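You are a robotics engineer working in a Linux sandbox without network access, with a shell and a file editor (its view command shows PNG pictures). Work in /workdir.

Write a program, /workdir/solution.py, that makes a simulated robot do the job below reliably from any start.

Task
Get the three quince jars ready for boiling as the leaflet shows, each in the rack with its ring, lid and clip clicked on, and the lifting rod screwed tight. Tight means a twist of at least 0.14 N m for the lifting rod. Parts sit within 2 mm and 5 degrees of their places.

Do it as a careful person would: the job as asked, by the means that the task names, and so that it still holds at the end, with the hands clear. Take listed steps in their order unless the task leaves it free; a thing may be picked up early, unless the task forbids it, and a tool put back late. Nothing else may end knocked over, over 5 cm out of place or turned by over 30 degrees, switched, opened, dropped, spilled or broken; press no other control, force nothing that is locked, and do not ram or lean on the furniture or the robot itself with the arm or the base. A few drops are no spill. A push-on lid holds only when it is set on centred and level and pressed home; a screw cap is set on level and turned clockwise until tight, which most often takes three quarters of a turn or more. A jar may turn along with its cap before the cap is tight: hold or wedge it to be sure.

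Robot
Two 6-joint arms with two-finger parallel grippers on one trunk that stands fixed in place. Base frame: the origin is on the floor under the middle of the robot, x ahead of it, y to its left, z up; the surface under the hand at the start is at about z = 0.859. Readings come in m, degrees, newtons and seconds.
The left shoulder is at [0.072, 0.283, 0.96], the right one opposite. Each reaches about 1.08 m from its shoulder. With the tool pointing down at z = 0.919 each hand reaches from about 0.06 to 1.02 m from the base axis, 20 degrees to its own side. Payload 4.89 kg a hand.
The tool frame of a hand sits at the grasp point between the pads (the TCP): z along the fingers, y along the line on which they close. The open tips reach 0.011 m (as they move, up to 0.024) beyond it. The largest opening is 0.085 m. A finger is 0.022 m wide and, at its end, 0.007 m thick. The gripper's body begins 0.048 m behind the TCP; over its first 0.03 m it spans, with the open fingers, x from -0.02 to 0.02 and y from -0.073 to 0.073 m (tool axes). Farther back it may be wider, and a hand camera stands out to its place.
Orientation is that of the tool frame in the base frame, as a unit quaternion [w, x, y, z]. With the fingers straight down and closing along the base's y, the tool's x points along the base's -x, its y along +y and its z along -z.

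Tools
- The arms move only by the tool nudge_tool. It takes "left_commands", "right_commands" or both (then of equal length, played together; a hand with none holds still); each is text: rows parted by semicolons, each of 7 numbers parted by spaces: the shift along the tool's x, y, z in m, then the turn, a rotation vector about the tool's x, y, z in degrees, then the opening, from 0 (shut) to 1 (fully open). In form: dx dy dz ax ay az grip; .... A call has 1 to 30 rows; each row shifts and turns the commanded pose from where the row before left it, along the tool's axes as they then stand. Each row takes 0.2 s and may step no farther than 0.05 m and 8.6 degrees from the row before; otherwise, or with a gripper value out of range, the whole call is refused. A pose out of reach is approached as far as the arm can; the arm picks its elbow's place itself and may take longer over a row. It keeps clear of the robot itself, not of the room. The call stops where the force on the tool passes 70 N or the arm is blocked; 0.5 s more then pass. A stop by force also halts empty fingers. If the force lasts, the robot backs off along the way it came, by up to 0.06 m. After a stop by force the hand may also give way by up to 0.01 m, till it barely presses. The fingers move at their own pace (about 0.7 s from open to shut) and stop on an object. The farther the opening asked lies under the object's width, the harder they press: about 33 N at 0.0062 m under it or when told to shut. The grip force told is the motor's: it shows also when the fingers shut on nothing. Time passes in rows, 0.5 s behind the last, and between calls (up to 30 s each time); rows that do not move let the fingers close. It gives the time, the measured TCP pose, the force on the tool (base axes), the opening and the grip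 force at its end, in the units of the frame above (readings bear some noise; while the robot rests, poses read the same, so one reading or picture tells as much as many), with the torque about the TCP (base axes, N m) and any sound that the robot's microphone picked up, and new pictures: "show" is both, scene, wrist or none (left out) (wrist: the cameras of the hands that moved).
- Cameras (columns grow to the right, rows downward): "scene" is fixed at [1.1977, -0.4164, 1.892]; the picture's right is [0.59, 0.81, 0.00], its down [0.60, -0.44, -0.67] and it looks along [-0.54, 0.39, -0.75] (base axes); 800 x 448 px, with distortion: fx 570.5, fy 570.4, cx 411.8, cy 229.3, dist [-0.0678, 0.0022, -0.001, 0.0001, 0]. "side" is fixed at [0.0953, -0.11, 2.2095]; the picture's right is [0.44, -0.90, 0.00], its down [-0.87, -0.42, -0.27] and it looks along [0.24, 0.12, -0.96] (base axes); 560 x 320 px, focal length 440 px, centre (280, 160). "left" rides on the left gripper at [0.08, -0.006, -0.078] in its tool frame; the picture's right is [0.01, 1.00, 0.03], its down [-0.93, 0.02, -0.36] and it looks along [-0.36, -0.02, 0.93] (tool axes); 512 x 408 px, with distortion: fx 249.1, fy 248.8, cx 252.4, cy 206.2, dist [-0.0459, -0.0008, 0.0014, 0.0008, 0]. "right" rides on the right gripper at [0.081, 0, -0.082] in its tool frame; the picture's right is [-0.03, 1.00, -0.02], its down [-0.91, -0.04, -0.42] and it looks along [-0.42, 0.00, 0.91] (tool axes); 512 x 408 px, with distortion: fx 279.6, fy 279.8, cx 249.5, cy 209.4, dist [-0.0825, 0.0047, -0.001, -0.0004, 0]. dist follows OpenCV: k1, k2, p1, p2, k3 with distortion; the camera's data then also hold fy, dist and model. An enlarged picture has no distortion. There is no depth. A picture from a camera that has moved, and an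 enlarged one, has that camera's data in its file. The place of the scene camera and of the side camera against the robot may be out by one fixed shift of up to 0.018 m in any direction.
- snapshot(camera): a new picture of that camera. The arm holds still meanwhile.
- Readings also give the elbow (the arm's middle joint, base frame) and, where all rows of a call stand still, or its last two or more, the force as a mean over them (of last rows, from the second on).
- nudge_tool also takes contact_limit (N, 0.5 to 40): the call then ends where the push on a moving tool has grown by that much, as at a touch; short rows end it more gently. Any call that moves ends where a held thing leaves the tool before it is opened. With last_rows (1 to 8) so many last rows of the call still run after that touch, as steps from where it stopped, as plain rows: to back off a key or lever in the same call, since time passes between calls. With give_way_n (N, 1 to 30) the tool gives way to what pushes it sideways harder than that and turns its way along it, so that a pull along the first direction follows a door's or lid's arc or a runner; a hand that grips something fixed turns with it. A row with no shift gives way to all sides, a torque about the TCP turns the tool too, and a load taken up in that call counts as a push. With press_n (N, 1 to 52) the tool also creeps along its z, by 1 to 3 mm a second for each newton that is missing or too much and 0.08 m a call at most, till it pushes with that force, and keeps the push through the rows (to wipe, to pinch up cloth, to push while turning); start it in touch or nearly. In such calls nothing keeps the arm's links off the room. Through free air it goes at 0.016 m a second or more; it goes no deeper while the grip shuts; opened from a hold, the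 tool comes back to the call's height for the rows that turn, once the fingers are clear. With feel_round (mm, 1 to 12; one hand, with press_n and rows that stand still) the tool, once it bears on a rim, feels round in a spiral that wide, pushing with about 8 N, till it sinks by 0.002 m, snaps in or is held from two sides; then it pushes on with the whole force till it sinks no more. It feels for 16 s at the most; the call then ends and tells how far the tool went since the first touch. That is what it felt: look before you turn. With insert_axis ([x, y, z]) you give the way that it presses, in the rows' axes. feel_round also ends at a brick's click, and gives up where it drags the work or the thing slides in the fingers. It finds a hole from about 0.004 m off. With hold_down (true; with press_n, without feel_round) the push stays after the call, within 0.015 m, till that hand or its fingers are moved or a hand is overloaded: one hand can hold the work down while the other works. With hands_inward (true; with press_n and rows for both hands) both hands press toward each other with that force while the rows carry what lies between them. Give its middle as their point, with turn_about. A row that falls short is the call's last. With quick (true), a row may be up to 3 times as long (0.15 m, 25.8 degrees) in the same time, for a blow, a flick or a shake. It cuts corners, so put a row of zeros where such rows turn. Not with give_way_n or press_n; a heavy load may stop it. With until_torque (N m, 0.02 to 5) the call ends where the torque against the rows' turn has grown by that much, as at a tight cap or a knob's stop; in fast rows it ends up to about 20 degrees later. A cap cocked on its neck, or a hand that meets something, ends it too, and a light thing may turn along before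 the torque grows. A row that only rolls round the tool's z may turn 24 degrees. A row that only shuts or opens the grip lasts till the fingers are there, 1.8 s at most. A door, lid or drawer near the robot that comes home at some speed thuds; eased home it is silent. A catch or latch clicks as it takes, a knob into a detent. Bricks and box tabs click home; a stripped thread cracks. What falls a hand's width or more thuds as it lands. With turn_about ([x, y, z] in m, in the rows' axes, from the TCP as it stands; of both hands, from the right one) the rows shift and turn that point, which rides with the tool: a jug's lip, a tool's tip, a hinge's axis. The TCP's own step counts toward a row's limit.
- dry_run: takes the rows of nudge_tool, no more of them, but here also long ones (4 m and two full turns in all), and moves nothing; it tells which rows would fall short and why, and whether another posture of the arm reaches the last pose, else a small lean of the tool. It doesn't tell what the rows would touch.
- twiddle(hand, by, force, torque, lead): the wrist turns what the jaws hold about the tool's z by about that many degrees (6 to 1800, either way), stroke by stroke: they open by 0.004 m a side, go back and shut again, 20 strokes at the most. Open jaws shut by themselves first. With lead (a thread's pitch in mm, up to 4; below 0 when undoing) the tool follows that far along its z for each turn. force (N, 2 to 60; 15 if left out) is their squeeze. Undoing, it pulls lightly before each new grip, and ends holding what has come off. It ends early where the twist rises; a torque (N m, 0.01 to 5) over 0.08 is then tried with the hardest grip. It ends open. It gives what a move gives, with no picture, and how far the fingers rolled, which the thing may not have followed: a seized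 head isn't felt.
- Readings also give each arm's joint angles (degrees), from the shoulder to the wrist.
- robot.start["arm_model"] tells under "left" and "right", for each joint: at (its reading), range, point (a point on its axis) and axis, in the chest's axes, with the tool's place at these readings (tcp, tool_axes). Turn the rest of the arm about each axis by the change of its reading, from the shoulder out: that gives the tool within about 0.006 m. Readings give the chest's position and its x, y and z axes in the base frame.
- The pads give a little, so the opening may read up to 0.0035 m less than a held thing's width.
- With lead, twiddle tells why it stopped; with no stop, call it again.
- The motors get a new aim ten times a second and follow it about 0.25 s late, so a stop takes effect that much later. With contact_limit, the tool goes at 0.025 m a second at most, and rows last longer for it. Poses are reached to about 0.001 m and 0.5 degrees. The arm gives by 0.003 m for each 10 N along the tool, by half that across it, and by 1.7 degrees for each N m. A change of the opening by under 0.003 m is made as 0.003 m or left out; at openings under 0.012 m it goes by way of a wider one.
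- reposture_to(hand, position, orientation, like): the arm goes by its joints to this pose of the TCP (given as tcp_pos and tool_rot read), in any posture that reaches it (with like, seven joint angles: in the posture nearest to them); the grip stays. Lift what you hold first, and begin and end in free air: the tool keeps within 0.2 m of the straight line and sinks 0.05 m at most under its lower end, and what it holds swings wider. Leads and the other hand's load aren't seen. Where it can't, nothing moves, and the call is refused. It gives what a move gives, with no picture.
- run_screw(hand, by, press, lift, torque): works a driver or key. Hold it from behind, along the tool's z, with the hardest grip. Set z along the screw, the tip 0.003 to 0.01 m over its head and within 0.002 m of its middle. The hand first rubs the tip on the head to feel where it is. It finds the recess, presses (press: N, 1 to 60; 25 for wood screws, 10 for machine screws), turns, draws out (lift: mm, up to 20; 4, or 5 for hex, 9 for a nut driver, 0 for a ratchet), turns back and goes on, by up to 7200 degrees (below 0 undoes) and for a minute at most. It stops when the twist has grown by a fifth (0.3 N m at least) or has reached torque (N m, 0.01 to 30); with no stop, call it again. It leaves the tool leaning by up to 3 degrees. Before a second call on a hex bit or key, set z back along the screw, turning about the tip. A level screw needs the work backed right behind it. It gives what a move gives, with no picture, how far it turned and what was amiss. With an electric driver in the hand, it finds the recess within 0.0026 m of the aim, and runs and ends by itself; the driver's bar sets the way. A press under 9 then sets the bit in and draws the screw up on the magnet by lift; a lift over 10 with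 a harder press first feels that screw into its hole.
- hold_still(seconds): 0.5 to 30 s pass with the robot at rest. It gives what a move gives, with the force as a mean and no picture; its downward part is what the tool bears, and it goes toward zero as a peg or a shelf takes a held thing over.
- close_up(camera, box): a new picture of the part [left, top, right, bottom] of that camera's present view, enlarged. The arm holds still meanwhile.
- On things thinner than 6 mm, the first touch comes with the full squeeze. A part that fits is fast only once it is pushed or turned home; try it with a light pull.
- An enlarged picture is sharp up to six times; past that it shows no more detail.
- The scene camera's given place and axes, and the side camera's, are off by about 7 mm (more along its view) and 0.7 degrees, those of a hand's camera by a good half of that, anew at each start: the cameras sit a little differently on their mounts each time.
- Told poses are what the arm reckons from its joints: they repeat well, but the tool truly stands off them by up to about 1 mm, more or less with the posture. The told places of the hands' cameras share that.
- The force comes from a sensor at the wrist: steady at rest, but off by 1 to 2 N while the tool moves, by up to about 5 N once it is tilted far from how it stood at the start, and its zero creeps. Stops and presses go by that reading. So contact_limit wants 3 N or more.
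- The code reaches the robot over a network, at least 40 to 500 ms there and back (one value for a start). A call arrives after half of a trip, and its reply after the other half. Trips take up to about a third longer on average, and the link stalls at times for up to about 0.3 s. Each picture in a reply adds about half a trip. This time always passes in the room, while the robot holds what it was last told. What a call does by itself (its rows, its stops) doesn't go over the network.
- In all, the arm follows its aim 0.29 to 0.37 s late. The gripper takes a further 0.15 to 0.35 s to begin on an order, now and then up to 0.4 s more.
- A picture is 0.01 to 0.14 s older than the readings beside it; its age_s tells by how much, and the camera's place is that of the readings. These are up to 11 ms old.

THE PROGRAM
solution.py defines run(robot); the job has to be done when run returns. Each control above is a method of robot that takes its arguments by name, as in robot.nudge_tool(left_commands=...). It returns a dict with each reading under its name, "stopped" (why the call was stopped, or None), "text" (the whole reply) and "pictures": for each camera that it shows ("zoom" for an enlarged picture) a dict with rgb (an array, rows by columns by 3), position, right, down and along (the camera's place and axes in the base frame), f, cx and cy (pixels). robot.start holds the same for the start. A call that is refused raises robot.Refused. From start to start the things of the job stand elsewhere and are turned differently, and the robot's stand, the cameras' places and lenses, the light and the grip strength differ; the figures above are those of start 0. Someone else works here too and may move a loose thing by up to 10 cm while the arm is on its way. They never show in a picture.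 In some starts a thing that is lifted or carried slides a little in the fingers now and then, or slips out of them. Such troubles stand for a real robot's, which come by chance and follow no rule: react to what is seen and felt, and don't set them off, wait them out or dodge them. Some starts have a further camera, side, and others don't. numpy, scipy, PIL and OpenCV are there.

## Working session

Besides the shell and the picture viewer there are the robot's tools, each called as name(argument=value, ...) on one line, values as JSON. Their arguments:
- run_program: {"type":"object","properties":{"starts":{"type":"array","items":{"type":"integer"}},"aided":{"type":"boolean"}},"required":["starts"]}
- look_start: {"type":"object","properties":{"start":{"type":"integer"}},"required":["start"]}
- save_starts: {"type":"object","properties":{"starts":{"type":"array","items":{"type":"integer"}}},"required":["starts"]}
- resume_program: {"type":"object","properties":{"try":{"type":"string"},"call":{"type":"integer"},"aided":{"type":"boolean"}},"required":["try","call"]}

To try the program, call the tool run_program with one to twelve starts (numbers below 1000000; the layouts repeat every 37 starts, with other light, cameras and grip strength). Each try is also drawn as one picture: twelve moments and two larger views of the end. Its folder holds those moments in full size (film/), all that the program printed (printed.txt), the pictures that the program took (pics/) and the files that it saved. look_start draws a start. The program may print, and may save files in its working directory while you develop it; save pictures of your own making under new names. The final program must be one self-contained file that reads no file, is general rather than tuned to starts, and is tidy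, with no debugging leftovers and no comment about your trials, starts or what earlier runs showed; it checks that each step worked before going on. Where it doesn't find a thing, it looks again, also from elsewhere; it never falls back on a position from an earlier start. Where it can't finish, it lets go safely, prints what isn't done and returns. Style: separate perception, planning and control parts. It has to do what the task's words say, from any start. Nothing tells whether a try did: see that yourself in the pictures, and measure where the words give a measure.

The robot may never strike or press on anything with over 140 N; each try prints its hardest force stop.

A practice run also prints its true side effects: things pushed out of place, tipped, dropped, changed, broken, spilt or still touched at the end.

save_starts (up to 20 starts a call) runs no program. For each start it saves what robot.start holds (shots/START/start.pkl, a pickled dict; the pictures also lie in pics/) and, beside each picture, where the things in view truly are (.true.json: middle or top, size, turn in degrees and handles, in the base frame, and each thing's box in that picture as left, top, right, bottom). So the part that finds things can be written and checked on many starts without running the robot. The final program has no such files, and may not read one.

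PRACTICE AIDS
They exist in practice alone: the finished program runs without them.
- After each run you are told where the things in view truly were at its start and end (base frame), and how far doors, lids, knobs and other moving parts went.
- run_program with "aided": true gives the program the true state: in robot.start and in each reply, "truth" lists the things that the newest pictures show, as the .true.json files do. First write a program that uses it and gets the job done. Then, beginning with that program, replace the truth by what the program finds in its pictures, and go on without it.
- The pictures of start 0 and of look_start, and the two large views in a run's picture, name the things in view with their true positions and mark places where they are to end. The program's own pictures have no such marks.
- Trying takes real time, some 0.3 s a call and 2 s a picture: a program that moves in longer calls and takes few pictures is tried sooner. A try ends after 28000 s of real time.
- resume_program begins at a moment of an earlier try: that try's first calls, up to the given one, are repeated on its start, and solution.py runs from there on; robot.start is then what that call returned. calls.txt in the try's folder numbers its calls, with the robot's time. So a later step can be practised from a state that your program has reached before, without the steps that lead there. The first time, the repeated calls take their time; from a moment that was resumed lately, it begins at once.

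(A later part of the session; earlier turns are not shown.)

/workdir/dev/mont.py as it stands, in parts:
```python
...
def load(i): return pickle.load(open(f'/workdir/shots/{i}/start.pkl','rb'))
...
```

```bash
cd /workdir && cat dev/src/e_fit.py dev/src/h_arm.py dev/src/k_hand.py
```

```text
# ======================================================================================
# Perception: finding the parts and fitting their outlines to the edges in the pictures
# ======================================================================================

def seen_outline(shape, T, view):
    """The edge points of a part that this view can show, and the directions across them."""
    points, tangents = shape.outline(apply(inverse(T), view.eye))
    points = apply(T, points)
    across = np.cross(unit(points - view.eye), tangents @ T[:3, :3].T)
    shows = (norm(across) > 0.25) & view.inside(view.project(points), 3)
    if shows.any() and not sample(view.free, view.project(points[shows])[None]).all():
        shows &= ~view.hidden(points)
    return points[shows], unit(across[shows])


def edge_offsets(view, points, across, reach):
    """For each point, how far off the likeliest edge lies, and how distinct that is (0 to 1)."""
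    pixel = view.pixel_size(points.mean(0))
    reach = np.hypot(reach, pixel)
    steps = np.arange(-int(2 * reach / pixel) - 2, int(2 * reach / pixel) + 3)
    pixels = view.project(points)
    normal = view.project(points + across * pixel) - pixels
    field = sample(view.edges, pixels[:, None] + normal[:, None] * steps[:, None])
    double = 2 * np.arctan2(normal[:, 1:], normal[:, :1])
    strength = np.sqrt(np.maximum(2 * (field[..., 0] * np.cos(double) + field[..., 1] * np.sin(double))
                                  - norm(field), 0))
    before, here, after = strength[:, :-2], strength[:, 1:-1], strength[:, 2:]
    offsets = (steps[1:-1] + 0.5 * (after - before) / np.maximum(2 * here - before - after, 1e-6)) * pixel
    peaks = here * (here >= before) * (here > after)
    best = np.arange(len(points)), (peaks / (peaks + 1.5) * np.exp(-0.5 * (offsets / reach) ** 2)).argmax(1)
    return offsets[best] * (peaks[best] > 0), peaks[best] ** 2 / (peaks[best] ** 2 + 1)


def agreement(shape, T, views):
    """The share of a part's outline that lies on edges in the views."""
    total, count = 0.0, 15.0
    for view in views:
        points, across = seen_outline(shape, T, view)
        if len(points):
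            offsets, distinct = edge_offsets(view, points, across, 0.4 * MM)
            slack = np.hypot(0.6 * MM, 1.1 * view.pixel_size(T[:3, 3]))
            total, count = total + distinct @ np.exp(-(offsets / slack) ** 4), count + len(points)
    return total / count


def fit_outline(shape, T, views, reach=3 * MM, freedom=np.eye(6)):
    """Moves a part until its outline lies on the edges within reach. The rows of `freedom`
    are the shifts and turns (base axes, about its middle) that it may make."""
    basis = freedom * [1, 1, 1, 30, 30, 30]
    for reach in np.geomspace(reach, 0.4 * MM, 4 + int(1.5 * reach / MM)):
        middle = apply(T, shape.middle)
        evidence = []
        for view in views:
            points, across = seen_outline(shape, T, view)
            if len(points):
                slack = np.hypot(0.6 * reach, 0.5 * view.pixel_size(middle))
                offsets, distinct = edge_offsets(view, points, across, reach)
                effect = np.c_[across, np.cross(points - middle, across)] @ basis.T
                evidence.append(np.c_[effect / slack, offsets / slack, distinct])
        if not evidence:
            break
        evidence = np.vstack(evidence)
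        effect, offsets, distinct = evidence[:, :-2], evidence[:, -2], evidence[:, -1]
        change = np.zeros(len(basis))
        for _ in range(4):
            weighted = effect.T * distinct / (1 + (offsets - effect @ change) ** 2)
            change = np.linalg.solve(weighted @ effect + np.eye(len(basis)) / (2 * reach) ** 2,
                                     weighted @ offsets)
        change = change @ basis
        if shape.round:
            change[3:] -= T[:3, 2] * (T[:3, 2] @ change[3:])
        T = shifted(small_pose(change) @ shifted(T, -middle), middle)
    return T


def best_fit(shape, T, views, reach=3 * MM):
    """Fits a part from several starts around T; returns the best (agreement, pose)."""
    def fitted(start, reach):
        result = fit_outline(shape, start, views, reach)
        return agreement(shape, result, views), result

    best = max(fitted(T, reach), fitted(T, MM), key=lambda fit: fit[0])
    tilt = np.degrees(4.5 * MM / norm(shape.cloud - shape.middle).max())
    for _ in range(3):
        T, middle = best[1], apply(best[1], shape.middle)
        sight = axes(views[0].eye - middle)
        starts = [shifted(T, sight[:, 2] * side * 4 * MM) for side in (1, -1)]
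        starts += [turned(T, rot(sight @ way, tilt), middle) for way in (EX, EY, -EX, -EY)]
        rival = max((fitted(start, 1.2 * MM) for start in starts), key=lambda fit: fit[0])
        if rival[0] < best[0] + 0.005:
            break
        best = rival
    return best


def colour_match(part, T, views):
    """How far the part's own colour stands out from its surroundings there, from 0 to 1."""
    if part.tint is None:
        return 1.0
    swatch, contrasts = apply(T, part.swatch), [0.0]
    for view in views:
        inner, outer = (np.median(np.log(sample(view.rgb, view.project(points)[None])[0] + 20.0) @ part.tint)
                        for points in (swatch, swatch.mean(0) + circle(0.042, n=24)))
        contrasts += [inner - outer] * 2
    return float(np.clip(np.median(contrasts), 0, 1))


class EdgeVolume:
    """For each cell of the space over the table and each of eight directions, how well the
    views agree that a level edge runs there."""

    CELL = 3 * MM
    LAYERS = 56
    RIM = 28

    def __init__(self, views, low, high, table):
        self.views = views
        self.origin = np.array([*low, table]) - self.CELL * np.array([self.RIM, self.RIM, 0])
        size = 2 * (np.ceil((np.array(high) - low) / self.CELL).astype(int) + 2 * self.RIM)
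        grain = self.CELL / 2
        plans = [self.plan_of(view, table, grain) for view in views]
        self.cells = np.zeros((8, self.LAYERS, size[1] // 2, size[0] // 2), np.uint8)
        for layer in range(self.LAYERS):
            total = np.zeros((size[1], size[0], 3), np.float32)
            for view, plan in zip(views, plans):
                shrink = 1 - layer * self.CELL / (view.eye[2] - table)
                corner = (view.eye - self.origin)[:2] / grain - shrink * (len(plan) // 2)
                a = np.clip(corner, 0, size - 1).astype(int)
                b = np.clip(corner + shrink * len(plan), a + 1, size).astype(int)
                total[a[1]:b[1], a[0]:b[0]] += cv2.warpAffine(
                    plan, np.c_[np.eye(2) * shrink, corner - a], tuple(b - a))
            x, y, count = cv2.split(total)
            x, y = x / (count + 0.5), y / (count + 0.5)
            for k, (c, s, _) in enumerate(direction(np.arange(8) * 45.0)):
                level = np.clip(8 * (c * x + s * y), 0, 6).astype(np.uint8)
                self.cells[k, layer] = cv2.dilate(level, np.ones((3, 3)))[::2, ::2]

    @staticmethod
    def plan_of(view, table, grain):
        """The view's edges laid flat on the table around the point under the camera."""
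        half = int(1.1 * (view.eye[2] - table) / grain)
        grid = (np.array([*(view.eye[:2] - half * grain), table]), EX * grain, EY * grain, [2 * half] * 2)
        blur = 0.4 * grain / view.pixel_size(view.on_plane(view.size / 2, table))
        field = edge_field(view.warp(cv2.GaussianBlur(view.rgb, (0, 0), blur), *grid), 0.5)
        valid = cv2.erode(view.warp(view.free, *grid), np.ones((5, 5))).astype(np.float32)
        return np.dstack([field * (valid / (norm(field) + 2))[..., None], valid])

    def matches(self, shape, R, highest):
        """The best places, as (score, pose), for a part turned by R whose lowest point lies
        at most so high over the table."""
        points, tangents = shape.outline(shape.middle + np.array([-0.05, 0.01, 0.3]) @ R)
        points, tangents = (points - shape.middle) @ R.T, tangents @ R.T
        turns = np.round((heading(tangents.T) + 90) / 22.5).astype(int) % 8
        level = np.abs(tangents[:, 2]) < 0.75
        weights = np.cumsum(level / np.sqrt(np.bincount(turns, level)[turns] + 4))
        chosen = np.searchsorted(weights, (np.arange(42) + 0.5) / 42 * weights[-1])
        rise = -EZ * ((shape.cloud - shape.middle) @ R[2]).min()
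        steps = np.round((points[chosen] + rise) / self.CELL).astype(int) + [self.RIM, self.RIM, 0]
        nz = min(int(highest / self.CELL) + 1, self.LAYERS - steps[:, 2].max())
        ny, nx = np.array(self.cells.shape[2:]) - 2 * self.RIM
        total = np.zeros((nz, ny, nx), np.uint8)
        for (x, y, z), k in zip(steps, turns[chosen]):
            total += self.cells[k, z:z + nz, y:y + ny, x:x + nx]
        best, found = total.max(0), []
        around = cv2.dilate(best, cv2.circle(np.zeros((11, 11), np.uint8), (5, 5), 5, 1))
        best = cv2.subtract(best, around // 2)
        for _ in range(8):
            _, score, _, (x, y) = cv2.minMaxLoc(best)
            place = self.origin + self.CELL * np.array([x + self.RIM, y + self.RIM, total[:, y, x].argmax()])
            found.append((score / 252, pose(R, place + rise - R @ shape.middle)))
            cv2.circle(best, (x, y), 8, 0, -1)
        return found

    def find(self, part, count, highest=0.03, taken=()):
        """The likeliest poses of such parts, as (quality, pose), away from the `taken` places."""
        shape, tried, found = part.shape, [], []
        matches = [match for R in part.rests for match in self.matches(shape, R, highest)]
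        for score, T in sorted(matches, key=lambda match: -match[0]):
            middle = apply(T, shape.middle)
            if len(tried) == 3 * count:
                break
            if sum(norm(middle - other) < 0.025 for other in tried) < 3:
                tried.append(middle)
                views = [view for view in self.views if view.inside(view.project(middle), 20)
                         and sample(view.free, view.project(middle)[None, None]).all()]
                views = sorted(views, key=lambda view: norm(view.eye - middle))[:6]
                T = fit_outline(shape, T, views)
                quality = (score + agreement(shape, T, views)) * (0.5 + 0.5 * colour_match(part, T, views))
                found.append((quality, T))
        distinct = []
        for quality, T in sorted(found, key=lambda entry: -entry[0]):
            middle = apply(T, shape.middle)
            if (all(norm(middle - apply(other, shape.middle)) > 0.02 for _, other in distinct)
                    and all(norm(middle - other) > 0.012 for other in taken)):
                distinct.append((quality, T))
        return distinct


def surroundings(views, part, T, table, scale):
    """Points of what stands around a part, and of the board's face, from three views of it."""
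    view, board = views[1], table + BOARD_HEIGHT * scale
    middle = apply(T, part.shape.middle)
    points = stereo_points(view, views[::2], 0.11, 0.45)
    points = points[(points[:, 2] > board + 4 * MM) & (norm(points - middle) < 0.2)]
    x, y = np.mgrid[-27:28, -27:28].reshape(2, -1) * 3 * MM
    face = np.c_[x + middle[0], y + middle[1], np.full(len(x), board)]
    blue = [sample(v.levels(1.0), v.project(face)[None])[0] @ [-1, 0, 1] > -0.05 for v in views]
    points = np.vstack([points, face[np.all(blue, 0)]])
    own = cKDTree(view.project(apply(T, part.shape.cloud)))
    return points[own.query(view.project(points))[0] * view.pixel_size(middle) > 3 * MM]


# ======================================================================================
# Planning: what an arm reaches, and its ways round what stands on the table
# ======================================================================================

class Arm:
    """The geometry of one arm. A tool pose is described by its place, the direction of the
    fingers and the roll of the last joint, so that ways never cross that joint's stop."""

    MAX_ROLL = 170.0

    def __init__(self, model, chest):
        points, joint_axes = np.array(model["point"]) + chest, np.array(model["axis"])
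        across = joint_axes[1]
        self.base = points[0]
        self.offset = (points[5] - self.base) @ across
        self.length = sum(norm(np.cross(points[b] - points[a], across)) for a, b in ((1, 3), (3, 4)))
        self.wrist_link = abs((points[6] - points[5]) @ joint_axes[5])
        self.hand_length = abs((model["tcp"] + chest - points[5]) @ joint_axes[6])

    def wrist(self, place, fingers):
        """The direction of the wrist link, the share of the arm's length in use, and how
        near the fingers come to the singular direction."""
        centre = place - fingers * self.hand_length - self.base
        swing = np.degrees(np.arcsin(np.clip(self.offset / norm(centre[:2]), -1, 1)))
        across = direction(heading(centre) - swing + 90)
        link = unit(np.cross(fingers, across))
        stretch = norm(centre - across * self.offset - link * self.wrist_link) / self.length
        return link, stretch, abs(fingers @ across)

    def roll(self, T):
        link = self.wrist(T[:3, 3], T[:3, 2])[0]
        return np.degrees(np.arctan2(-link @ T[:3, 1], -link @ T[:3, 0]))

    def pose(self, place, fingers, roll):
        link = self.wrist(place, fingers)[0]
        return pose(axes(fingers, x=-link) @ rot(EZ, -roll), place)

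    def reaches(self, T):
        _, stretch, singular = self.wrist(T[:3, 3], T[:3, 2])
        return 0.22 < stretch < 0.96 and singular < 0.93 and abs(self.roll(T)) < self.MAX_ROLL

    def between(self, a, b):
        """Poses on the way from a to b, near enough to each other for one row each."""
        rolls = self.roll(a), self.roll(b)
        turn = abs(rolls[1] - rolls[0]) + angle_between(a[:3, 2], b[:3, 2])
        turn = min(turn, norm(rotvec(a[:3, :3].T @ b[:3, :3]))) if turn < 120 else turn
        count = int(max(norm(b[:3, 3] - a[:3, 3]) / 0.044, turn / 7.5)) + 1
        return [self.pose(a[:3, 3] * (1 - k) + b[:3, 3] * k, unit(a[:3, 2] * (1 - k) + b[:3, 2] * k),
                          rolls[0] * (1 - k) + rolls[1] * k) for k in np.arange(1, count + 1) / count]




# ======================================================================================
# Control: the two hands
# ======================================================================================

class Link:
    """The robot and its newest readings."""

    def __init__(self, robot):
        self.robot = robot
        self.reply = robot.start

    def call(self, tool, **arguments):
        reply = getattr(self.robot, tool)(**arguments)
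        if "left_tcp_pos" in reply:
            self.reply = reply
        return reply


class Hand:
    """One arm with its gripper and camera. `aim` follows the pose that was last commanded."""

    def __init__(self, link, name):
        self.link, self.name = link, name
        self.aim = self.tool
        self.opening = min(self.width, FULL_OPENING)
        start = link.robot.start
        self.arm = Arm(start["arm_model"][name], np.array(start["chest position"]))
        self.other = None
        self.fix = np.eye(4)
        self.lens = View(start["pictures"][name])
        self.mount = inverse(self.tool) @ self.lens.told

    def read(self, what):
        return np.array(self.link.reply[f"{self.name}_{what}"], float)

    @property
    def tool(self):
        R = Rotation.from_quat(np.roll(self.read("tool_rot"), -1)).as_matrix()
        return pose(R, self.read("tcp_pos"))

    @property
    def width(self):
        return float(self.read("grip_width"))

    def rows(self, goals, step, turn):
        """The straight way through the goals, as (row, pose after it)."""
        rows, last = [], self.aim
        for goal in goals:
            start = last
            shift, spin = goal[:3, 3] - start[:3, 3], rotvec(start[:3, :3].T @ goal[:3, :3])
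            count = int(np.ceil(max(norm(shift) / step, norm(spin) / turn, 1)))
            for share in np.arange(1, count + 1) / count:
                here = pose(start[:3, :3] @ rot(spin, norm(spin) * share),
                            start[:3, 3] + shift * share)
                change = inverse(last) @ here
                numbers = [*change[:3, 3], *rotvec(change[:3, :3]), self.opening / FULL_OPENING]
                rows.append((" ".join(f"{n:.6f}" for n in numbers), here))
                last = here
        return rows

    def move(self, *goals, step=0.049, turn=8.5, opening=None, **options):
        """Goes through the goals; returns why it was stopped, or None."""
        if opening is not None:
            self.opening = float(np.clip(opening, 0, FULL_OPENING))
        rows = self.rows(goals, step, turn)
        for first in range(0, len(rows), 30):
            batch = rows[first:first + 30]
            commands = {f"{self.name}_commands": ";".join(row for row, _ in batch)}
            stopped = self.link.call("nudge_tool", **commands, **options)["stopped"]
            self.aim = batch[-1][1]
            lag = inverse(self.aim) @ self.tool
            if stopped or norm(lag[:3, 3]) > 1.5 * MM or norm(rotvec(lag[:3, :3])) > 0.6:
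                self.aim = self.tool
            if stopped:
                return stopped
        return None

    def settle(self, goal, tolerance=0.35 * MM):
        """Works off what is left between the measured pose and the goal."""
        for _ in range(4):
            miss = inverse(self.tool) @ goal
            if norm(miss[:2, 3]) < tolerance and norm(rotvec(miss[:3, :3])) < 0.4:
                return
            self.move(self.aim @ miss)

    def grip(self, opening):
        self.move(self.aim, opening=opening)
        return self.width

    def look(self, point=None, radius=None):
        """A picture of the ball of this radius around the point, or of the whole view."""
        size = self.lens.size
        middle = half = size / 2
        if point is not None:
            camera = self.tool @ self.mount @ self.fix
            rim = point + circle(radius, n=12) @ axes(point - camera[:3, 3]).T
            pixels = self.lens.project(rim, camera)
            half = size / 2 * np.clip((np.ptp(pixels, axis=0) / size).max(), 1 / 6, 1)
            middle = np.clip((pixels.min(0) + pixels.max(0)) / 2, half, size - half)
        box = [int(round(n)) for n in (*(middle - half), *(middle + half))]
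        picture = self.link.call("close_up", camera=self.name, box=box)["pictures"]["zoom"]
        return View(picture, self.fix, [(self.tool, gripper_boxes(self.width)[:-2]),
                                        (self.other.tool, gripper_boxes(self.other.width))])

    def viewpoint(self, point, R, distance):
        """The tool pose of orientation R whose camera has the point in the middle."""
        camera = pose(R) @ self.mount
        return pose(R, point - camera[:3, 2] * distance - camera[:3, 3])
```

```bash
cd /workdir && cat dev/build.sh dev/rec.py dev/util.py dev/exp9.py dev/m.py dev/t_near.py
```

```text
#!/bin/bash
# build.sh [exp file]: without argument builds the final program
cd /workdir
if [ -z "$1" ]; then cat dev/src/*.py > solution.py; else cat dev/src/*.py dev/rec.py "$@" > solution.py; fi
python3 -c "import ast;ast.parse(open('/workdir/solution.py').read())"


import pickle, time, json
class Rec:
    """dev only: logs calls"""
    def __init__(s,robot):
        s.r=robot; s.start=robot.start; s.Refused=robot.Refused; s.n=0; s.f=open('log.txt','w'); s.truth=robot.start.get('truth'); s.t0=time.time()
        global LOG; LOG=s
        if not all(h in s.start.get('pictures',{}) for h in ('left','right')) or 'left_tcp_pos' not in s.start:
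            st=dict(robot.hold_still(seconds=0.5)); st['pictures']={h:robot.snapshot(camera=h)['pictures'][h] for h in ('left','right')}
            if 'arm_model' in s.start: st['arm_model']=s.start['arm_model']
            s.start=st; s.n=3
    def say(s,*a): print(*a,file=s.f,flush=True)
    def __getattr__(s,tool):
        def call(**kw):
            t=time.time()
            rep=getattr(s.r,tool)(**kw); s.n+=1
            h='left' if 'left_commands' in kw else 'right' if 'right_commands' in kw else kw.get('hand')
            o={k:(v.count(';')+1 if 'commands' in k else v) for k,v in kw.items()}
            line=f'#{s.n} [{time.time()-s.t0:.0f}s] t={rep.get("t")} {tool} {o}'
            if h: line+=f' p={rep[h+"_tcp_pos"]} F={rep[h+"_force"]} M={rep[h+"_torque"]} w={rep[h+"_grip_width"]} ff={rep[h+"_finger_force"]}'
            if rep.get('stopped'): line+=' STOP: '+str(rep['stopped'])
            extra=[l for l in rep['text'].split('\n') if l and not l.startswith(('left_','right_','t:','chest','left joints','right joints','stops so far','stopped in'))]
            if extra and tool not in('close_up','snapshot'): line+=' | '+' / '.join(extra)
            s.say(line)
            if rep.get('truth'): s.truth=rep['truth']
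            return rep
        return call
def dbg(*a): LOG.say(*[np.round(x,4).tolist() if isinstance(x,(np.ndarray,float)) else x for x in a])
def tru(name,near=None):
    L=[t for t in LOG.truth if t['name']==name]
    if near is not None: L.sort(key=lambda t:norm(np.array(t['centre'])-near))
    return L
import sys,time,pickle,glob,json; sys.path.insert(0,'/workdir'); sys.path.insert(0,'/workdir/dev')
from mont import *
for _f in sorted(glob.glob('/workdir/dev/src/*.py')): exec(compile(open(_f).read(),_f,'exec'))
np.set_printoptions(precision=3,suppress=True,linewidth=160)
def mk(d):
    v=View.__new__(View); v.__dict__.update(d)
    if v.rgb.ndim<3: v.rgb=cv2.imdecode(v.rgb,1)
    return v
def data(run):
    d=pickle.load(open(f'/workdir/runs/{run}/data.pkl','rb'))
    return {k:([mk(x) for x in v] if isinstance(v,list) and v and isinstance(v[0],dict) and 'rgb' in v[0] else v) for k,v in d.items()}
def rect(v,T,xr,yr,res=0.1,grid=5,s=1):
    gx=np.arange(xr[0],xr[1],res); gy=np.arange(yr[1],yr[0],-res); X,Y=np.meshgrid(gx,gy)
    uv=v.project(apply(T,np.stack([X,Y,0*X],-1)*MM*s)).astype(np.float32)
    im=cv2.remap(v.rgb,uv[...,0],uv[...,1],cv2.INTER_CUBIC)
    for x in np.arange(np.ceil(xr[0]/grid)*grid,xr[1],grid):
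        c=int(round((x-xr[0])/res)); im[::4,c]=(255,255,0); cv2.putText(im,str(int(x)),(c,12),0,0.35,(255,0,0),1)
    for y in np.arange(np.ceil(yr[0]/grid+.01)*grid,yr[1],grid):
        c=int(round((yr[1]-y)/res)); im[c,::4]=(255,255,0); cv2.putText(im,str(int(y)),(0,c),0,0.35,(255,0,0),1)
    return im
def pic(f):
    p=json.load(open(f[:-4]+'.json')); p['rgb']=cv2.imread(f)[...,::-1]; return p
def show(ims,cols,sc=1,flip=False,out='m'):
    montage([np.ascontiguousarray(cv2.resize(i[::-1,::-1] if flip else i,None,fx=sc,fy=sc,interpolation=cv2.INTER_AREA if sc<1 else cv2.INTER_CUBIC)) for i in ims],cols,f'/workdir/view/{out}.png')
RUNS=[r.split('/')[-1] for r in sorted(glob.glob('/workdir/runs/013_*'))]
def overlay(v,shape,T,rad=.05,size=256,col=(255,0,255),text=None,others=()):
    m=apply(T,shape.middle); c=v.project(m); h=rad/v.pixel_size(m); k=size/(2*h)
    A=np.array([[k,0,-k*(c[0]-h)],[0,k,-k*(c[1]-h)]]); im=cv2.warpAffine(v.rgb,A,(size,size),flags=cv2.INTER_CUBIC)
    for sh,TT,cl in ((shape,T,col),*others):
        if cl is None: continue
        p,_=seen_outline(sh,TT,v)
        for q in v.project(p)*k+A[:,2]:
            x,y=int(round(q[0])),int(round(q[1]))
            if 0<=x<size and 0<=y<size: im[y,x]=cl; im[y:y+(size>200)+1,x]=cl
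    if text: cv2.putText(im,text,(2,12),0,.42,(0,0,0),3); cv2.putText(im,text,(2,12),0,.42,(255,255,0),1)
    return im
def keep(tag,v):
    d=dict(v.__dict__); d.pop('free',None); d['rgb']=cv2.imencode('.png',v.rgb)[1]; DATA.setdefault(tag,[]).append(d); return v
DATA={}
def run(robot):
    cv2.setNumThreads(1)
    robot=Rec(robot); link=Link(robot); L=Hand(link,'left'); R=Hand(link,'right'); L.other,R.other=R,L
    go=lambda H,*g: H.move(*[p for a,b in zip((H.aim,)+g,g) for p in H.arm.between(a,b)])
    high=NOMINAL_TABLE+.36; tall=[]
    for H,sd in ((L,1),(R,-1)):
        go(H,pose(H.aim[:3,:3],[*H.aim[:2,3],high]),pose(DOWN,[.42,sd*.38,high]))
    for H,sd in ((L,1),(R,-1)):
        vs=[]
        for dx,dy,dz in ((0,.06,0),(0,0,0),(.025,0,.05)):
            go(H,pose(rot(EY,-48)@DOWN,[.52+dx,sd*(.16+dy),high+dz])); vs.append(keep('ahead'+H.name,H.look()))
        P=stereo_points(vs[1],vs[::2],.18,1.0); tall.append(P[P[:,2]>NOMINAL_TABLE+.1])
        go(H,pose(DOWN,[.42,sd*.38,high]))
    tall=np.vstack(tall); DATA['tall']=tall
    def safe(T):
        while box_distance(apply(inverse(T),tall),gripper_boxes(.085)).min()<.035: T=shifted(T,[-.01,0,.01])
        return T
    c=np.array([t for t in robot.start['truth'] if t['name']=='bottling rack'][0]['centre'])-EZ*.007
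    for H,sd in ((L,1),(R,-1)):
        vs=[]
        for yaw,tx,ty,ox,oy,d in ((0,0,0,.04,.09,.31),(0,-25,0,.03,0,.29),(-85,0,0,0,-.05,.29),(0,0,0,.04,-.09,.31),(0,0,-20,.03,0,.3),(85,0,0,0,.05,.29),(0,0,0,.05,0,.23)):
            go(H,safe(H.viewpoint(c+[ox,sd*oy,0],rot(EX,sd*tx)@rot(EY,ty)@rot(EZ,sd*yaw)@DOWN,d))); vs.append(H.look(c,.1))
        rack,H.fix=calibrate(vs,c[2]); DATA['rack'+H.name]=(rack.T,rack.scale); DATA['mount'+H.name]=H.mount@H.fix; z=rack.table+.21
        go(H,shifted(H.aim,EZ*.08))
        for i,x in enumerate((-.11,.03,.17) if sd>0 else (-.1,.06)):
            ys=np.arange(.11,.5,.06) if sd>0 else -np.arange(.11,.42,.06)
            for j,y in enumerate(ys[::(-1)**i]):
                go(H,safe(pose(DOWN,[c[0]+x+.025*(-1)**j,c[1]+y,z]))); keep('survey'+H.name,H.look())
        DATA['truth'+H.name]=robot.snapshot(camera='scene')['truth']
        names=('bottling jar','spring clip','lifting rod') if sd>0 else ('rubber ring','glass lid')
        todo=[t for t in robot.start['truth'] if t['name'] in names]; n=0
        while todo:
            todo.sort(key=lambda t:norm(np.array(t['centre'])-H.aim[:3,3])); t=todo.pop(0); p=np.array(t['centre']); tag=f'near {t["name"]} {n}'; n+=1
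            for dx,dy in ((.0,-.05),(.055,0),(.0,.05)):
                go(H,safe(pose(DOWN,[p[0]+dx+.015,p[1]+dy,rack.table+.185]))); keep(tag,H.look(p,.1))
            DATA['truth '+tag]=(tru(t['name'],p)+[None])[0]
        go(H,shifted(H.aim,EZ*.1),pose(DOWN,[.42,sd*.45,high-.05]))
    DATA['truth']=robot.start['truth']; pickle.dump(DATA,open('data.pkl','wb'))
import sys,cv2,numpy as np,glob
sys.path.insert(0,'/workdir/dev')
from mont import montage
# usage: m.py cols rot180(0/1) scale files...
cols=int(sys.argv[1]); rot=int(sys.argv[2]); sc=float(sys.argv[3]); ims=[]
for f in sys.argv[4:]:
    i=cv2.imread(f)[...,::-1]
    if rot: i=i[::-1,::-1]
    i=np.ascontiguousarray(cv2.resize(i,None,fx=sc,fy=sc,interpolation=cv2.INTER_AREA if sc<1 else cv2.INTER_CUBIC))
    cv2.putText(i,f.split('/')[-1][:-4],(3,14),0,0.5,(255,255,0),1)
    ims.append(i)
montage(ims,cols,'/workdir/view/m.png')
import sys; sys.path.insert(0,'/workdir/dev')
from util import *
cv2.setNumThreads(1)
MK={'bottling jar':jar,'glass lid':lid,'rubber ring':ring,'lifting rod':rod,'spring clip':clip}
OUT=[]
for r in RUNS[int(sys.argv[1])::2]:
    d=data(r); T,s=d['rackleft']; rack=Rack(T,s); parts={n:f(s) for n,f in MK.items()}
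    for k in d:
        if k.startswith('near '):
            t=d['truth '+k]; c=np.array(t['centre']); V=EdgeVolume(d[k],c[:2]-.08,c[:2]+.08,rack.table)
            for name in [t['name']]+[list(MK)[int(k.split()[-1])%5]]*(list(MK)[int(k.split()[-1])%5]!=t['name']):
                part=parts[name]; t0=time.time()
                for q,P in V.find(part,3):
                    m=apply(P,part.shape.middle); e=min(norm(m-x['centre']) for x in d['truth'] if x['name']==name)
                    if name==t['name'] and norm(m-c)<.015:
                        sv=sorted([v for v in d['surveyleft' if name in('bottling jar','spring clip','lifting rod') else 'surveyright'] if v.inside(v.project(m),30) and not v.hidden(m[None],.01)[0] and norm((v.eye-m)[:2])>.13],key=lambda v:norm(v.eye-m))[:2]
                        a,P=best_fit(part.shape,P,d[k]+sv); OUT.append((r,k,name,'true',q,a,*((apply(P,part.shape.middle)-c)/MM),angle_between(P[:3,2],EZ)-t['tilt'],P))
                    elif e>.03: OUT.append((r,k,name,'false',q,agreement(part.shape,P,d[k]),0,0,0,0,P))
pickle.dump(OUT,open(f'/tmp/near{sys.argv[1]}.pkl','wb'))
```

View /workdir/start0/pics/000_scene.png

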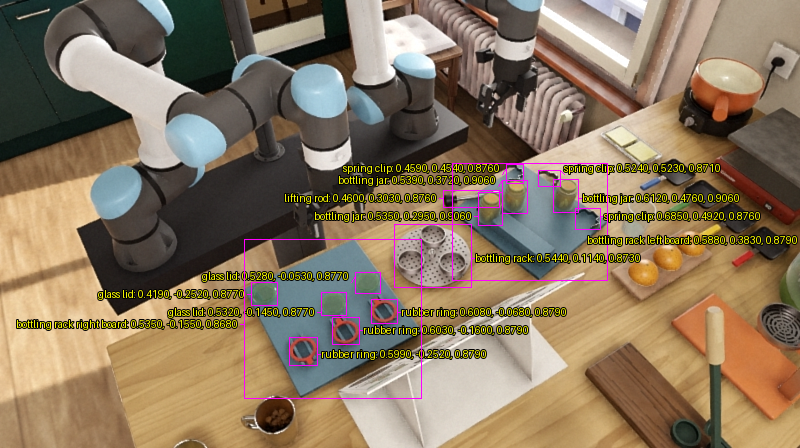

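```bash
cd /workdir && ls dev/old runs/013_start37 runs/011_start29 && cat shots/0/*.true.json shots/0/pics/*.true.json 2>/dev/null | head -80; ls shots/0 shots/0/*
```

```text
dev/old:
cal_test.py
exp1.py
exp2.py
exp3.py
exp4.py
exp5.py
exp6.py
exp7.py
lib0.py
src0
t1.py
t2.py
t3.py

runs/011_start29:
calls.txt
film
film.png
log.txt
pics
printed.txt
solution.py

runs/013_start37:
calls.txt
data.pkl
film
film.png
log.txt
pics
printed.txt
solution.py
{"time_s": 0.0, "things": [{"name": "bottling rack", "centre": [0.544, 0.114, 0.873], "size": [0.179, 0.179, 0.029], "yaw": 170.0, "tilt": 0, "foot_top_z": [0.859, 0.888], "box": [68, 127, 184, 238]}, {"name": "bottling jar", "centre": [0.539, 0.372, 0.906], "size": [0.053, 0.053, 0.071], "yaw": 119.0, "tilt": 0, "foot_top_z": [0.87, 0.941], "box": [275, 172, 320, 222]}, {"name": "rubber ring", "centre": [0.608, -0.068, 0.879], "size": [0.064, 0.053, 0.003], "yaw": 179.0, "tilt": 0, "foot_top_z": [0.878, 0.881], "box": [13, 206, 44, 242]}, {"name": "glass lid", "centre": [0.528, -0.053, 0.877], "size": [0.053, 0.053, 0.014], "yaw": 16.0, "tilt": 0, "foot_top_z": [0.87, 0.884], "box": [3, 159, 41, 194]}, {"name": "bottling jar", "centre": [0.612, 0.476, 0.906], "size": [0.053, 0.053, 0.071], "yaw": -76.0, "tilt": 0, "foot_top_z": [0.87, 0.941], "box": [338, 219, 390, 270]}, {"name": "rubber ring", "centre": [0.603, -0.16, 0.879], "size": [0.064, 0.053, 0.003], "yaw": 176.0, "tilt": 0, "foot_top_z": [0.878, 0.881], "box": [-20, 208, -5, 237]}, {"name": "glass lid", "centre": [0.532, -0.145, 0.877], "size": [0.053, 0.053, 0.014], "yaw": 50.0, "tilt": 0, "foot_top_z": [0.87, 0.884], "box": [-20, 169, -7, 195]}, {"name": "bottling jar", "centre": [0.535, 0.295, 0.906], "size": [0.053, 0.053, 0.071], "yaw": -152.0, "tilt": 0, "foot_top_z":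 [0.87, 0.941], "box": [218, 167, 260, 216]}, {"name": "rubber ring", "centre": [0.599, -0.252, 0.879], "size": [0.064, 0.053, 0.003], "yaw": -4.0, "tilt": 0, "foot_top_z": [0.878, 0.881]}, {"name": "glass lid", "centre": [0.419, -0.252, 0.877], "size": [0.053, 0.053, 0.014], "yaw": 151.0, "tilt": 0, "foot_top_z": [0.87, 0.884]}, {"name": "spring clip", "centre": [0.459, 0.454, 0.876], "size": [0.062, 0.012, 0.039], "yaw": 142.0, "tilt": 90, "foot_top_z": [0.87, 0.882], "box": [330, 107, 378, 155]}, {"name": "spring clip", "centre": [0.685, 0.492, 0.876], "size": [0.062, 0.012, 0.039], "yaw": 170.0, "tilt": 90, "foot_top_z": [0.87, 0.882], "box": [340, 261, 373, 291]}, {"name": "spring clip", "centre": [0.524, 0.523, 0.871], "size": [0.062, 0.012, 0.039], "yaw": 177.0, "tilt": 110, "foot_top_z": [0.857, 0.885], "box": [378, 160, 411, 203]}, {"name": "lifting rod", "centre": [0.46, 0.303, 0.876], "size": [0.031, 0.031, 0.141], "yaw": -115.0, "tilt": 92, "foot_top_z": [0.858, 0.894], "box": [198, 99, 295, 162]}, {"name": "bottling rack right board", "centre": [0.535, -0.155, 0.868], "size": [0.278, 0.299, 0.019], "yaw": -94.0, "tilt": 0, "foot_top_z": [0.859, 0.878], "box": [-19, 79, 71, 265]}, {"name": "bottling rack left board", "centre": [0.588, 0.383, 0.879], "size": [0.263, 0.282, 0.041], "yaw": -85.0, "tilt": 0, "foot_top_z": [0.859, 0.899], "box": [204, 117, 392, 296]}]}{"time_s": 0.0, "things": [{"name": "bottling rack", "centre": [0.544, 0.114, 0.873], "size": [0.179, 0.179, 0.029], "yaw": 170.0, "tilt": 0, "foot_top_z": [0.859, 0.888], "box": [355, 62, 490, 203]}, {"name": "bottling jar", "centre": [0.539, 0.372, 0.906], "size": [0.053, 0.053, 0.071], "yaw": 119.0, "tilt": 0, "foot_top_z": [0.87, 0.941]}, {"name": "rubber ring", "centre": [0.608, -0.068, 0.879],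 "size": [0.064, 0.053, 0.003], "yaw": 179.0, "tilt": 0, "foot_top_z": [0.878, 0.881], "box": [267, 171, 308, 217]}, {"name": "glass lid", "centre": [0.528, -0.053, 0.877], "size": [0.053, 0.053, 0.014], "yaw": 16.0, "tilt": 0, "foot_top_z": [0.87, 0.884], "box": [278, 109, 323, 154]}, {"name": "bottling jar", "centre": [0.612, 0.476, 0.906], "size": [0.053, 0.053, 0.071], "yaw": -76.0, "tilt": 0, "foot_top_z": [0.87, 0.941]}, {"name": "rubber ring", "centre": [0.603, -0.16, 0.879], "size": [0.064, 0.053, 0.003], "yaw": 176.0, "tilt": 0, "foot_top_z": [0.878, 0.881], "box": [196, 170, 238, 217]}, {"name": "glass lid", "centre": [0.532, -0.145, 0.877], "size": [0.053, 0.053, 0.014], "yaw": 50.0, "tilt": 0, "foot_top_z": [0.87, 0.884], "box": [203, 116, 247, 161]}, {"name": "bottling jar", "centre": [0.535, 0.295, 0.906], "size": [0.053, 0.053, 0.071], "yaw": -152.0, "tilt": 0, "foot_top_z": [0.87, 0.941]}, {"name": "rubber ring", "centre": [0.599, -0.252, 0.879], "size": [0.064, 0.053, 0.003], "yaw": -4.0, "tilt": 0, "foot_top_z": [0.878, 0.881], "box": [126, 170, 167, 217]}, {"name": "glass lid", "centre": [0.419, -0.252, 0.877], "size": [0.053, 0.053, 0.014], "yaw": 151.0, "tilt": 0, "foot_top_z": [0.87, 0.884], "box": [92, 11, 147, 68]}, {"name": "spring clip", "centre": [0.459, 0.454, 0.876], "size": [0.062, 0.012, 0.039], "yaw": 142.0, "tilt": 90, "foot_top_z": [0.87, 0.882]}, {"name": "spring clip", "centre": [0.685, 0.492, 0.876], "size": [0.062, 0.012, 0.039], "yaw": 170.0, "tilt": 90, "foot_top_z": [0.87, 0.882]}, {"name": "spring clip", "centre": [0.524, 0.523, 0.871], "size": [0.062, 0.012, 0.039], "yaw": 177.0, "tilt": 110, "foot_top_z": [0.857, 0.885]}, {"name": "lifting rod", "centre": [0.46, 0.303, 0.876], "size": [0.031, 0.031, 0.141], "yaw": -115.0, "tilt":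 92, "foot_top_z": [0.858, 0.894]}, {"name": "bottling rack right board", "centre": [0.535, -0.155, 0.868], "size": [0.278, 0.299, 0.019], "yaw": -94.0, "tilt": 0, "foot_top_z": [0.859, 0.878], "box": [82, -4, 350, 245]}, {"name": "bottling rack left board", "centre": [0.588, 0.383, 0.879], "size": [0.263, 0.282, 0.041], "yaw": -85.0, "tilt": 0, "foot_top_z": [0.859, 0.899], "box": [476, 70, 529, 258]}]}{"time_s": 0.0, "things": [{"name": "bottling rack", "centre": [0.544, 0.114, 0.873], "size": [0.179, 0.179, 0.029], "yaw": 170.0, "tilt": 0, "foot_top_z": [0.859, 0.888], "box": [394, 224, 471, 287]}, {"name": "bottling jar", "centre": [0.539, 0.372, 0.906], "size": [0.053, 0.053, 0.071], "yaw": 119.0, "tilt": 0, "foot_top_z": [0.87, 0.941], "box": [502, 180, 527, 213]}, {"name": "rubber ring", "centre": [0.608, -0.068, 0.879], "size": [0.064, 0.053, 0.003], "yaw": 179.0, "tilt": 0, "foot_top_z": [0.878, 0.881], "box": [371, 299, 397, 323]}, {"name": "glass lid", "centre": [0.528, -0.053, 0.877], "size": [0.053, 0.053, 0.014], "yaw": 16.0, "tilt": 0, "foot_top_z": [0.87, 0.884], "box": [355, 272, 380, 293]}, {"name": "bottling jar", "centre": [0.612, 0.476, 0.906], "size": [0.053, 0.053, 0.071], "yaw": -76.0, "tilt": 0, "foot_top_z": [0.87, 0.941], "box": [553, 179, 578, 212]}, {"name": "rubber ring", "centre": [0.603, -0.16, 0.879], "size": [0.064, 0.053, 0.003], "yaw": 176.0, "tilt": 0, "foot_top_z": [0.878, 0.881], "box": [332, 317, 359, 344]}, {"name": "glass lid", "centre": [0.532, -0.145, 0.877], "size": [0.053, 0.053, 0.014], "yaw": 50.0, "tilt": 0, "foot_top_z": [0.87, 0.884], "box": [321, 292, 346, 315]}, {"name": "bottling jar", "centre": [0.535, 0.295, 0.906], "size": [0.053, 0.053, 0.071], "yaw": -152.0, "tilt": 0, "foot_top_z": [0.87, 0.941], "box": [478, 192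, 502, 225]}, {"name": "rubber ring", "centre": [0.599, -0.252, 0.879], "size": [0.064, 0.053, 0.003], "yaw": -4.0, "tilt": 0, "foot_top_z": [0.878, 0.881], "box": [289, 337, 317, 365]}, {"name": "glass lid", "centre": [0.419, -0.252, 0.877], "size": [0.053, 0.053, 0.014], "yaw": 151.0, "tilt": 0, "foot_top_z": [0.87, 0.884], "box": [251, 282, 277, 305]}, {"name": "spring clip", "centre": [0.459, 0.454, 0.876], "size": [0.062, 0.012, 0.039], "yaw": 142.0, "tilt": 90, "foot_top_z": [0.87, 0.882], "box": [506, 164, 523, 183]}, {"name": "spring clip", "centre": [0.685, 0.492, 0.876], "size": [0.062, 0.012, 0.039], "yaw": 170.0, "tilt": 90, "foot_top_z": [0.87, 0.882], "box": [575, 208, 600, 229]}, {"name": "spring clip", "centre": [0.524, 0.523, 0.871], "size": [0.062, 0.012, 0.039], "yaw": 177.0, "tilt": 110, "foot_top_z": [0.857, 0.885], "box": [538, 170, 560, 186]}, {"name": "lifting rod", "centre": [0.46, 0.303, 0.876], "size": [0.031, 0.031, 0.141], "yaw": -115.0, "tilt": 92, "foot_top_z": [0.858, 0.894], "box": [443, 190, 499, 207]}, {"name": "bottling rack right board", "centre": [0.535, -0.155, 0.868], "size": [0.278, 0.299, 0.019], "yaw": -94.0, "tilt": 0, "foot_top_z": [0.859, 0.878], "box": [244, 239, 421, 398]}, {"name": "bottling rack left board", "centre": [0.588, 0.383, 0.879], "size": [0.263, 0.282, 0.041], "yaw": -85.0, "tilt": 0, "foot_top_z": [0.859, 0.899], "box": [452, 163, 607, 280]}]}{"time_s": 0.0, "things": [{"name": "bottling rack", "centre": [0.544, 0.114, 0.873], "size": [0.179, 0.179, 0.029], "yaw": 170.0, "tilt": 0, "foot_top_z": [0.859, 0.888], "box": [249, 93, 303, 145]}, {"name": "bottling jar", "centre": [0.539, 0.372, 0.906], "size": [0.053, 0.053, 0.071], "yaw": 119.0, "tilt": 0, "foot_top_z": [0.87, 0.941], "box": [195, 72, 213, 95]}, {"name":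 "rubber ring", "centre": [0.608, -0.068, 0.879], "size": [0.064, 0.053, 0.003], "yaw": 179.0, "tilt": 0, "foot_top_z": [0.878, 0.881], "box": [328, 114, 344, 133]}, {"name": "glass lid", "centre": [0.528, -0.053, 0.877], "size": [0.053, 0.053, 0.014], "yaw": 16.0, "tilt": 0, "foot_top_z": [0.87, 0.884], "box": [312, 136, 329, 152]}, {"name": "bottling jar", "centre": [0.612, 0.476, 0.906], "size": [0.053, 0.053, 0.071], "yaw": -76.0, "tilt": 0, "foot_top_z": [0.87, 0.941], "box": [181, 52, 196, 65]}, {"name": "rubber ring", "centre": [0.603, -0.16, 0.879], "size": [0.064, 0.053, 0.003], "yaw": 176.0, "tilt": 0, "foot_top_z": [0.878, 0.881]}, {"name": "glass lid", "centre": [0.532, -0.145, 0.877], "size": [0.053, 0.053, 0.014], "yaw": 50.0, "tilt": 0, "foot_top_z": [0.87, 0.884], "box": [339, 146, 356, 163]}, {"name": "bottling jar", "centre": [0.535, 0.295, 0.906], "size": [0.053, 0.053, 0.071], "yaw": -152.0, "tilt": 0, "foot_top_z": [0.87, 0.941], "box": [215, 84, 233, 105]}, {"name": "rubber ring", "centre": [0.599, -0.252, 0.879], "size": [0.064, 0.053, 0.003], "yaw": -4.0, "tilt": 0, "foot_top_z": [0.878, 0.881], "box": [378, 141, 395, 160]}, {"name": "glass lid", "centre": [0.419, -0.252, 0.877], "size": [0.053, 0.053, 0.014], "yaw": 151.0, "tilt": 0, "foot_top_z": [0.87, 0.884], "box": [356, 192, 374, 209]}, {"name": "spring clip", "centre": [0.459, 0.454, 0.876], "size": [0.062, 0.012, 0.039], "yaw": 142.0, "tilt": 90, "foot_top_z": [0.87, 0.882], "box": [163, 91, 183, 106]}, {"name": "spring clip", "centre": [0.685, 0.492, 0.876], "size": [0.062, 0.012, 0.039], "yaw": 170.0, "tilt": 90, "foot_top_z": [0.87, 0.882]}, {"name": "spring clip", "centre": [0.524, 0.523, 0.871], "size": [0.062, 0.012, 0.039], "yaw": 177.0, "tilt": 110, "foot_top_z": [0.857, 0.885]}, {"name":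 "lifting rod", "centre": [0.46, 0.303, 0.876], "size": [0.031, 0.031, 0.141], "yaw": -115.0, "tilt": 92, "foot_top_z": [0.858, 0.894], "box": [198, 98, 228, 135]}, {"name": "bottling rack right board", "centre": [0.535, -0.155, 0.868], "size": [0.278, 0.299, 0.019], "yaw": -94.0, "tilt": 0, "foot_top_z": [0.859, 0.878], "box": [290, 104, 408, 218]}, {"name": "bottling rack left board", "centre": [0.588, 0.383, 0.879], "size": [0.263, 0.282, 0.041], "yaw": -85.0, "tilt": 0, "foot_top_z": [0.859, 0.899], "box": [157, 33, 261, 125]}]}shots/0/start.pkl

shots/0:
pics
start.pkl

shots/0/pics:
000_left.json
000_left.png
000_left.true.json
000_right.json
000_right.png
000_right.true.json
000_scene.json
000_scene.png
000_scene.true.json
000_side.json
000_side.png
000_side.true.json
```

```bash
cd /workdir && tail -n 70 dev/old/exp6.py | cut -c1-260; grep -n -i "snap" runs/00[5-9]*/log.txt runs/01[01]*/log.txt | grep -v snapshot | cut -c1-420 | head -5; grep -n twiddle runs/010*/log.txt runs/011*/log.txt | cut -c1-600 | tail -4; python3 - <<'E'
import json,glob
ys=[]
for i in range(37):
    t=json.load(open(f'/workdir/shots/{i}/pics/000_scene.true.json'))['things']
    r=[x for x in t if x['name']=='bottling rack']
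    ys.append(r[0]['yaw'] if r else None)
print(ys)
E
```

```text
def tipz(w): return 0.0107+np.sqrt(.05749**2-(w/2-.0055)**2)-.044
def run(robot):
    robot=Rec(robot); link=Link(robot); L=Hand(link,'left'); R=Hand(link,'right'); s=.989
    def fresh(H,name):
        H.look(); return tru(name)
    a=-direction(14)*np.cos(.07)+EZ*np.sin(.07); c=np.array([0.503,0.405,0.893])
    g=pose(rot(EZ,14)@rot(EY,4)@DOWN,c); g=g@pose(p=[0,0,-(tipz(.01)-.007)]); dbg(g[:3,0],a)
    L.grip(.03); L.move(shifted(g,EZ*.03)); L.move(g,step=.005,contact_limit=4); L.grip(0); L.move(shifted(g,EZ*.16))
    held=inverse(g)@pose(axes(a),c-a*.0725*s)
    h=pose(rot(EX,-45)@rot(EZ,90)@DOWN,[.52,.2,1.04]); L.move(h); rod=L.tool@held; dbg(fresh(L,'lifting rod'),apply(rod,[0,0,.0725*s]))
    gr=pose(axes(-rod[:3,2],x=-EX),apply(rod,[0,0,.125*s+tipz(.032)])); R.grip(.05); R.move(gr@pose(p=[0,0,-.06])); R.look(); R.move(gr,step=.01,contact_limit=5); R.look(); L.look()
    R.grip(0); dbg('both',L.read('force'),R.read('force')); L.grip(.035); L.move(L.aim@pose(p=[0,0,-.06])); L.look_at(apply(rod,[0,0,.07]),.09); R.look_at(apply(rod,[0,0,.07]),.08); L.move(pose(DOWN,[.48,.35,1.1]))
    st=np.array([.4887,.0152,.877]); g=pose(DOWN,st+EZ*((21.7+125)*MM*s+tipz(.032))); R.move(shifted(R.aim,EZ*.06),shifted(g,EZ*.1)); R.move(shifted(g,EZ*.008)); R.settle(shifted(g,EZ*.008)); dbg(fresh(R,'lifting rod'),R.tool[:3,3]); R.look_at(st+EZ*.03,.04)
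    L.move(L.viewpoint(st+EZ*.03,rot(EZ,-130)@rot(EY,-35)@DOWN,.3)); L.look_at(st+EZ*.03,.03)
    R.move(shifted(R.aim,-EZ*.02),step=.001,contact_limit=4); dbg(fresh(R,'lifting rod'),(R.tool-g)[:3,3]); L.look_at(st+EZ*.03,.03)
    for i in range(7):
        rep=link.call('twiddle',hand='right',by=360,lead=1.25,torque=.2); dbg(fresh(R,'lifting rod'),tru('bottling rack'),(R.tool-g)[:3,3],R.read('joint angles')); L.look_at(st+EZ*.03,.03)
runs/008_start29/log.txt:200:#169 [218s] t=352.1 nudge_tool {'left_commands': 3} p=[0.5416, 0.0034, 0.9853] F=[0.6, 2.6, 22.4] M=[-0.05, 0.15, 0.02] w=0.0119 ff=32.6 | heard: snap
runs/011_start29/log.txt:21:#15 [81s] t=622.1 twiddle {'hand': 'right', 'by': 60, 'lead': 1.25, 'torque': 0.25} p=[0.4874, 0.0161, 1.0374] F=[0.2, 0.9, -0.2] M=[-0.12, 0.03, 0.04] w=0.0465 ff=0.0 STOP: the twist at the wrist rose to the torque asked for | fingers rolled: 0.0 / strokes: 2 / stopped: the twist at the wrist rose to the torque asked for
runs/011_start29/log.txt:24:#17 [104s] t=635.7 twiddle {'hand': 'right', 'by': 60, 'lead': 1.25, 'torque': 0.3} p=[0.4872, 0.0161, 1.0375] F=[0.1, 0.3, -0.7] M=[-0.06, 0.05, 0.02] w=0.0475 ff=0.0 STOP: the twist at the wrist rose to the torque asked for | fingers rolled: 0.0 / strokes: 2 / stopped: the twist at the wrist rose to the torque asked for
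runs/011_start29/log.txt:27:#19 [128s] t=649.8 twiddle {'hand': 'right', 'by': 60, 'lead': 1.25, 'torque': 0.4} p=[0.4872, 0.0162, 1.0377] F=[-0.1, 0.1, 0.2] M=[-0.02, 0.01, 0.03] w=0.0472 ff=0.1 STOP: the twist at the wrist rose to the torque asked for | fingers rolled: 1.0 / strokes: 2 / stopped: the twist at the wrist rose to the torque asked for
runs/011_start29/log.txt:30:#21 [154s] t=664.0 twiddle {'hand': 'right', 'by': 60, 'lead': 1.25, 'torque': 0.55} p=[0.4871, 0.0166, 1.0377] F=[-0.1, 0.2, -0.3] M=[-0.04, -0.01, 0.03] w=0.0472 ff=0.1 STOP: the twist at the wrist rose to the torque asked for | fingers rolled: 6.0 / strokes: 2 / stopped: the twist at the wrist rose to the torque asked for
[170.0, 114.0, -73.0, -24.0, -108.0, 4.0, -82.0, 129.0, -82.0, -101.0, -63.0, -87.0, -102.0, -18.0, 104.0, -95.0, 105.0, -71.0, -87.0, 10.0, -79.0, -73.0, -100.0, 22.0, 169.0, -106.0, 6.0, -83.0, 82.0, -102.0, 15.0, 90.0, -82.0, -179.0, -94.0, 157.0, -81.0]
```

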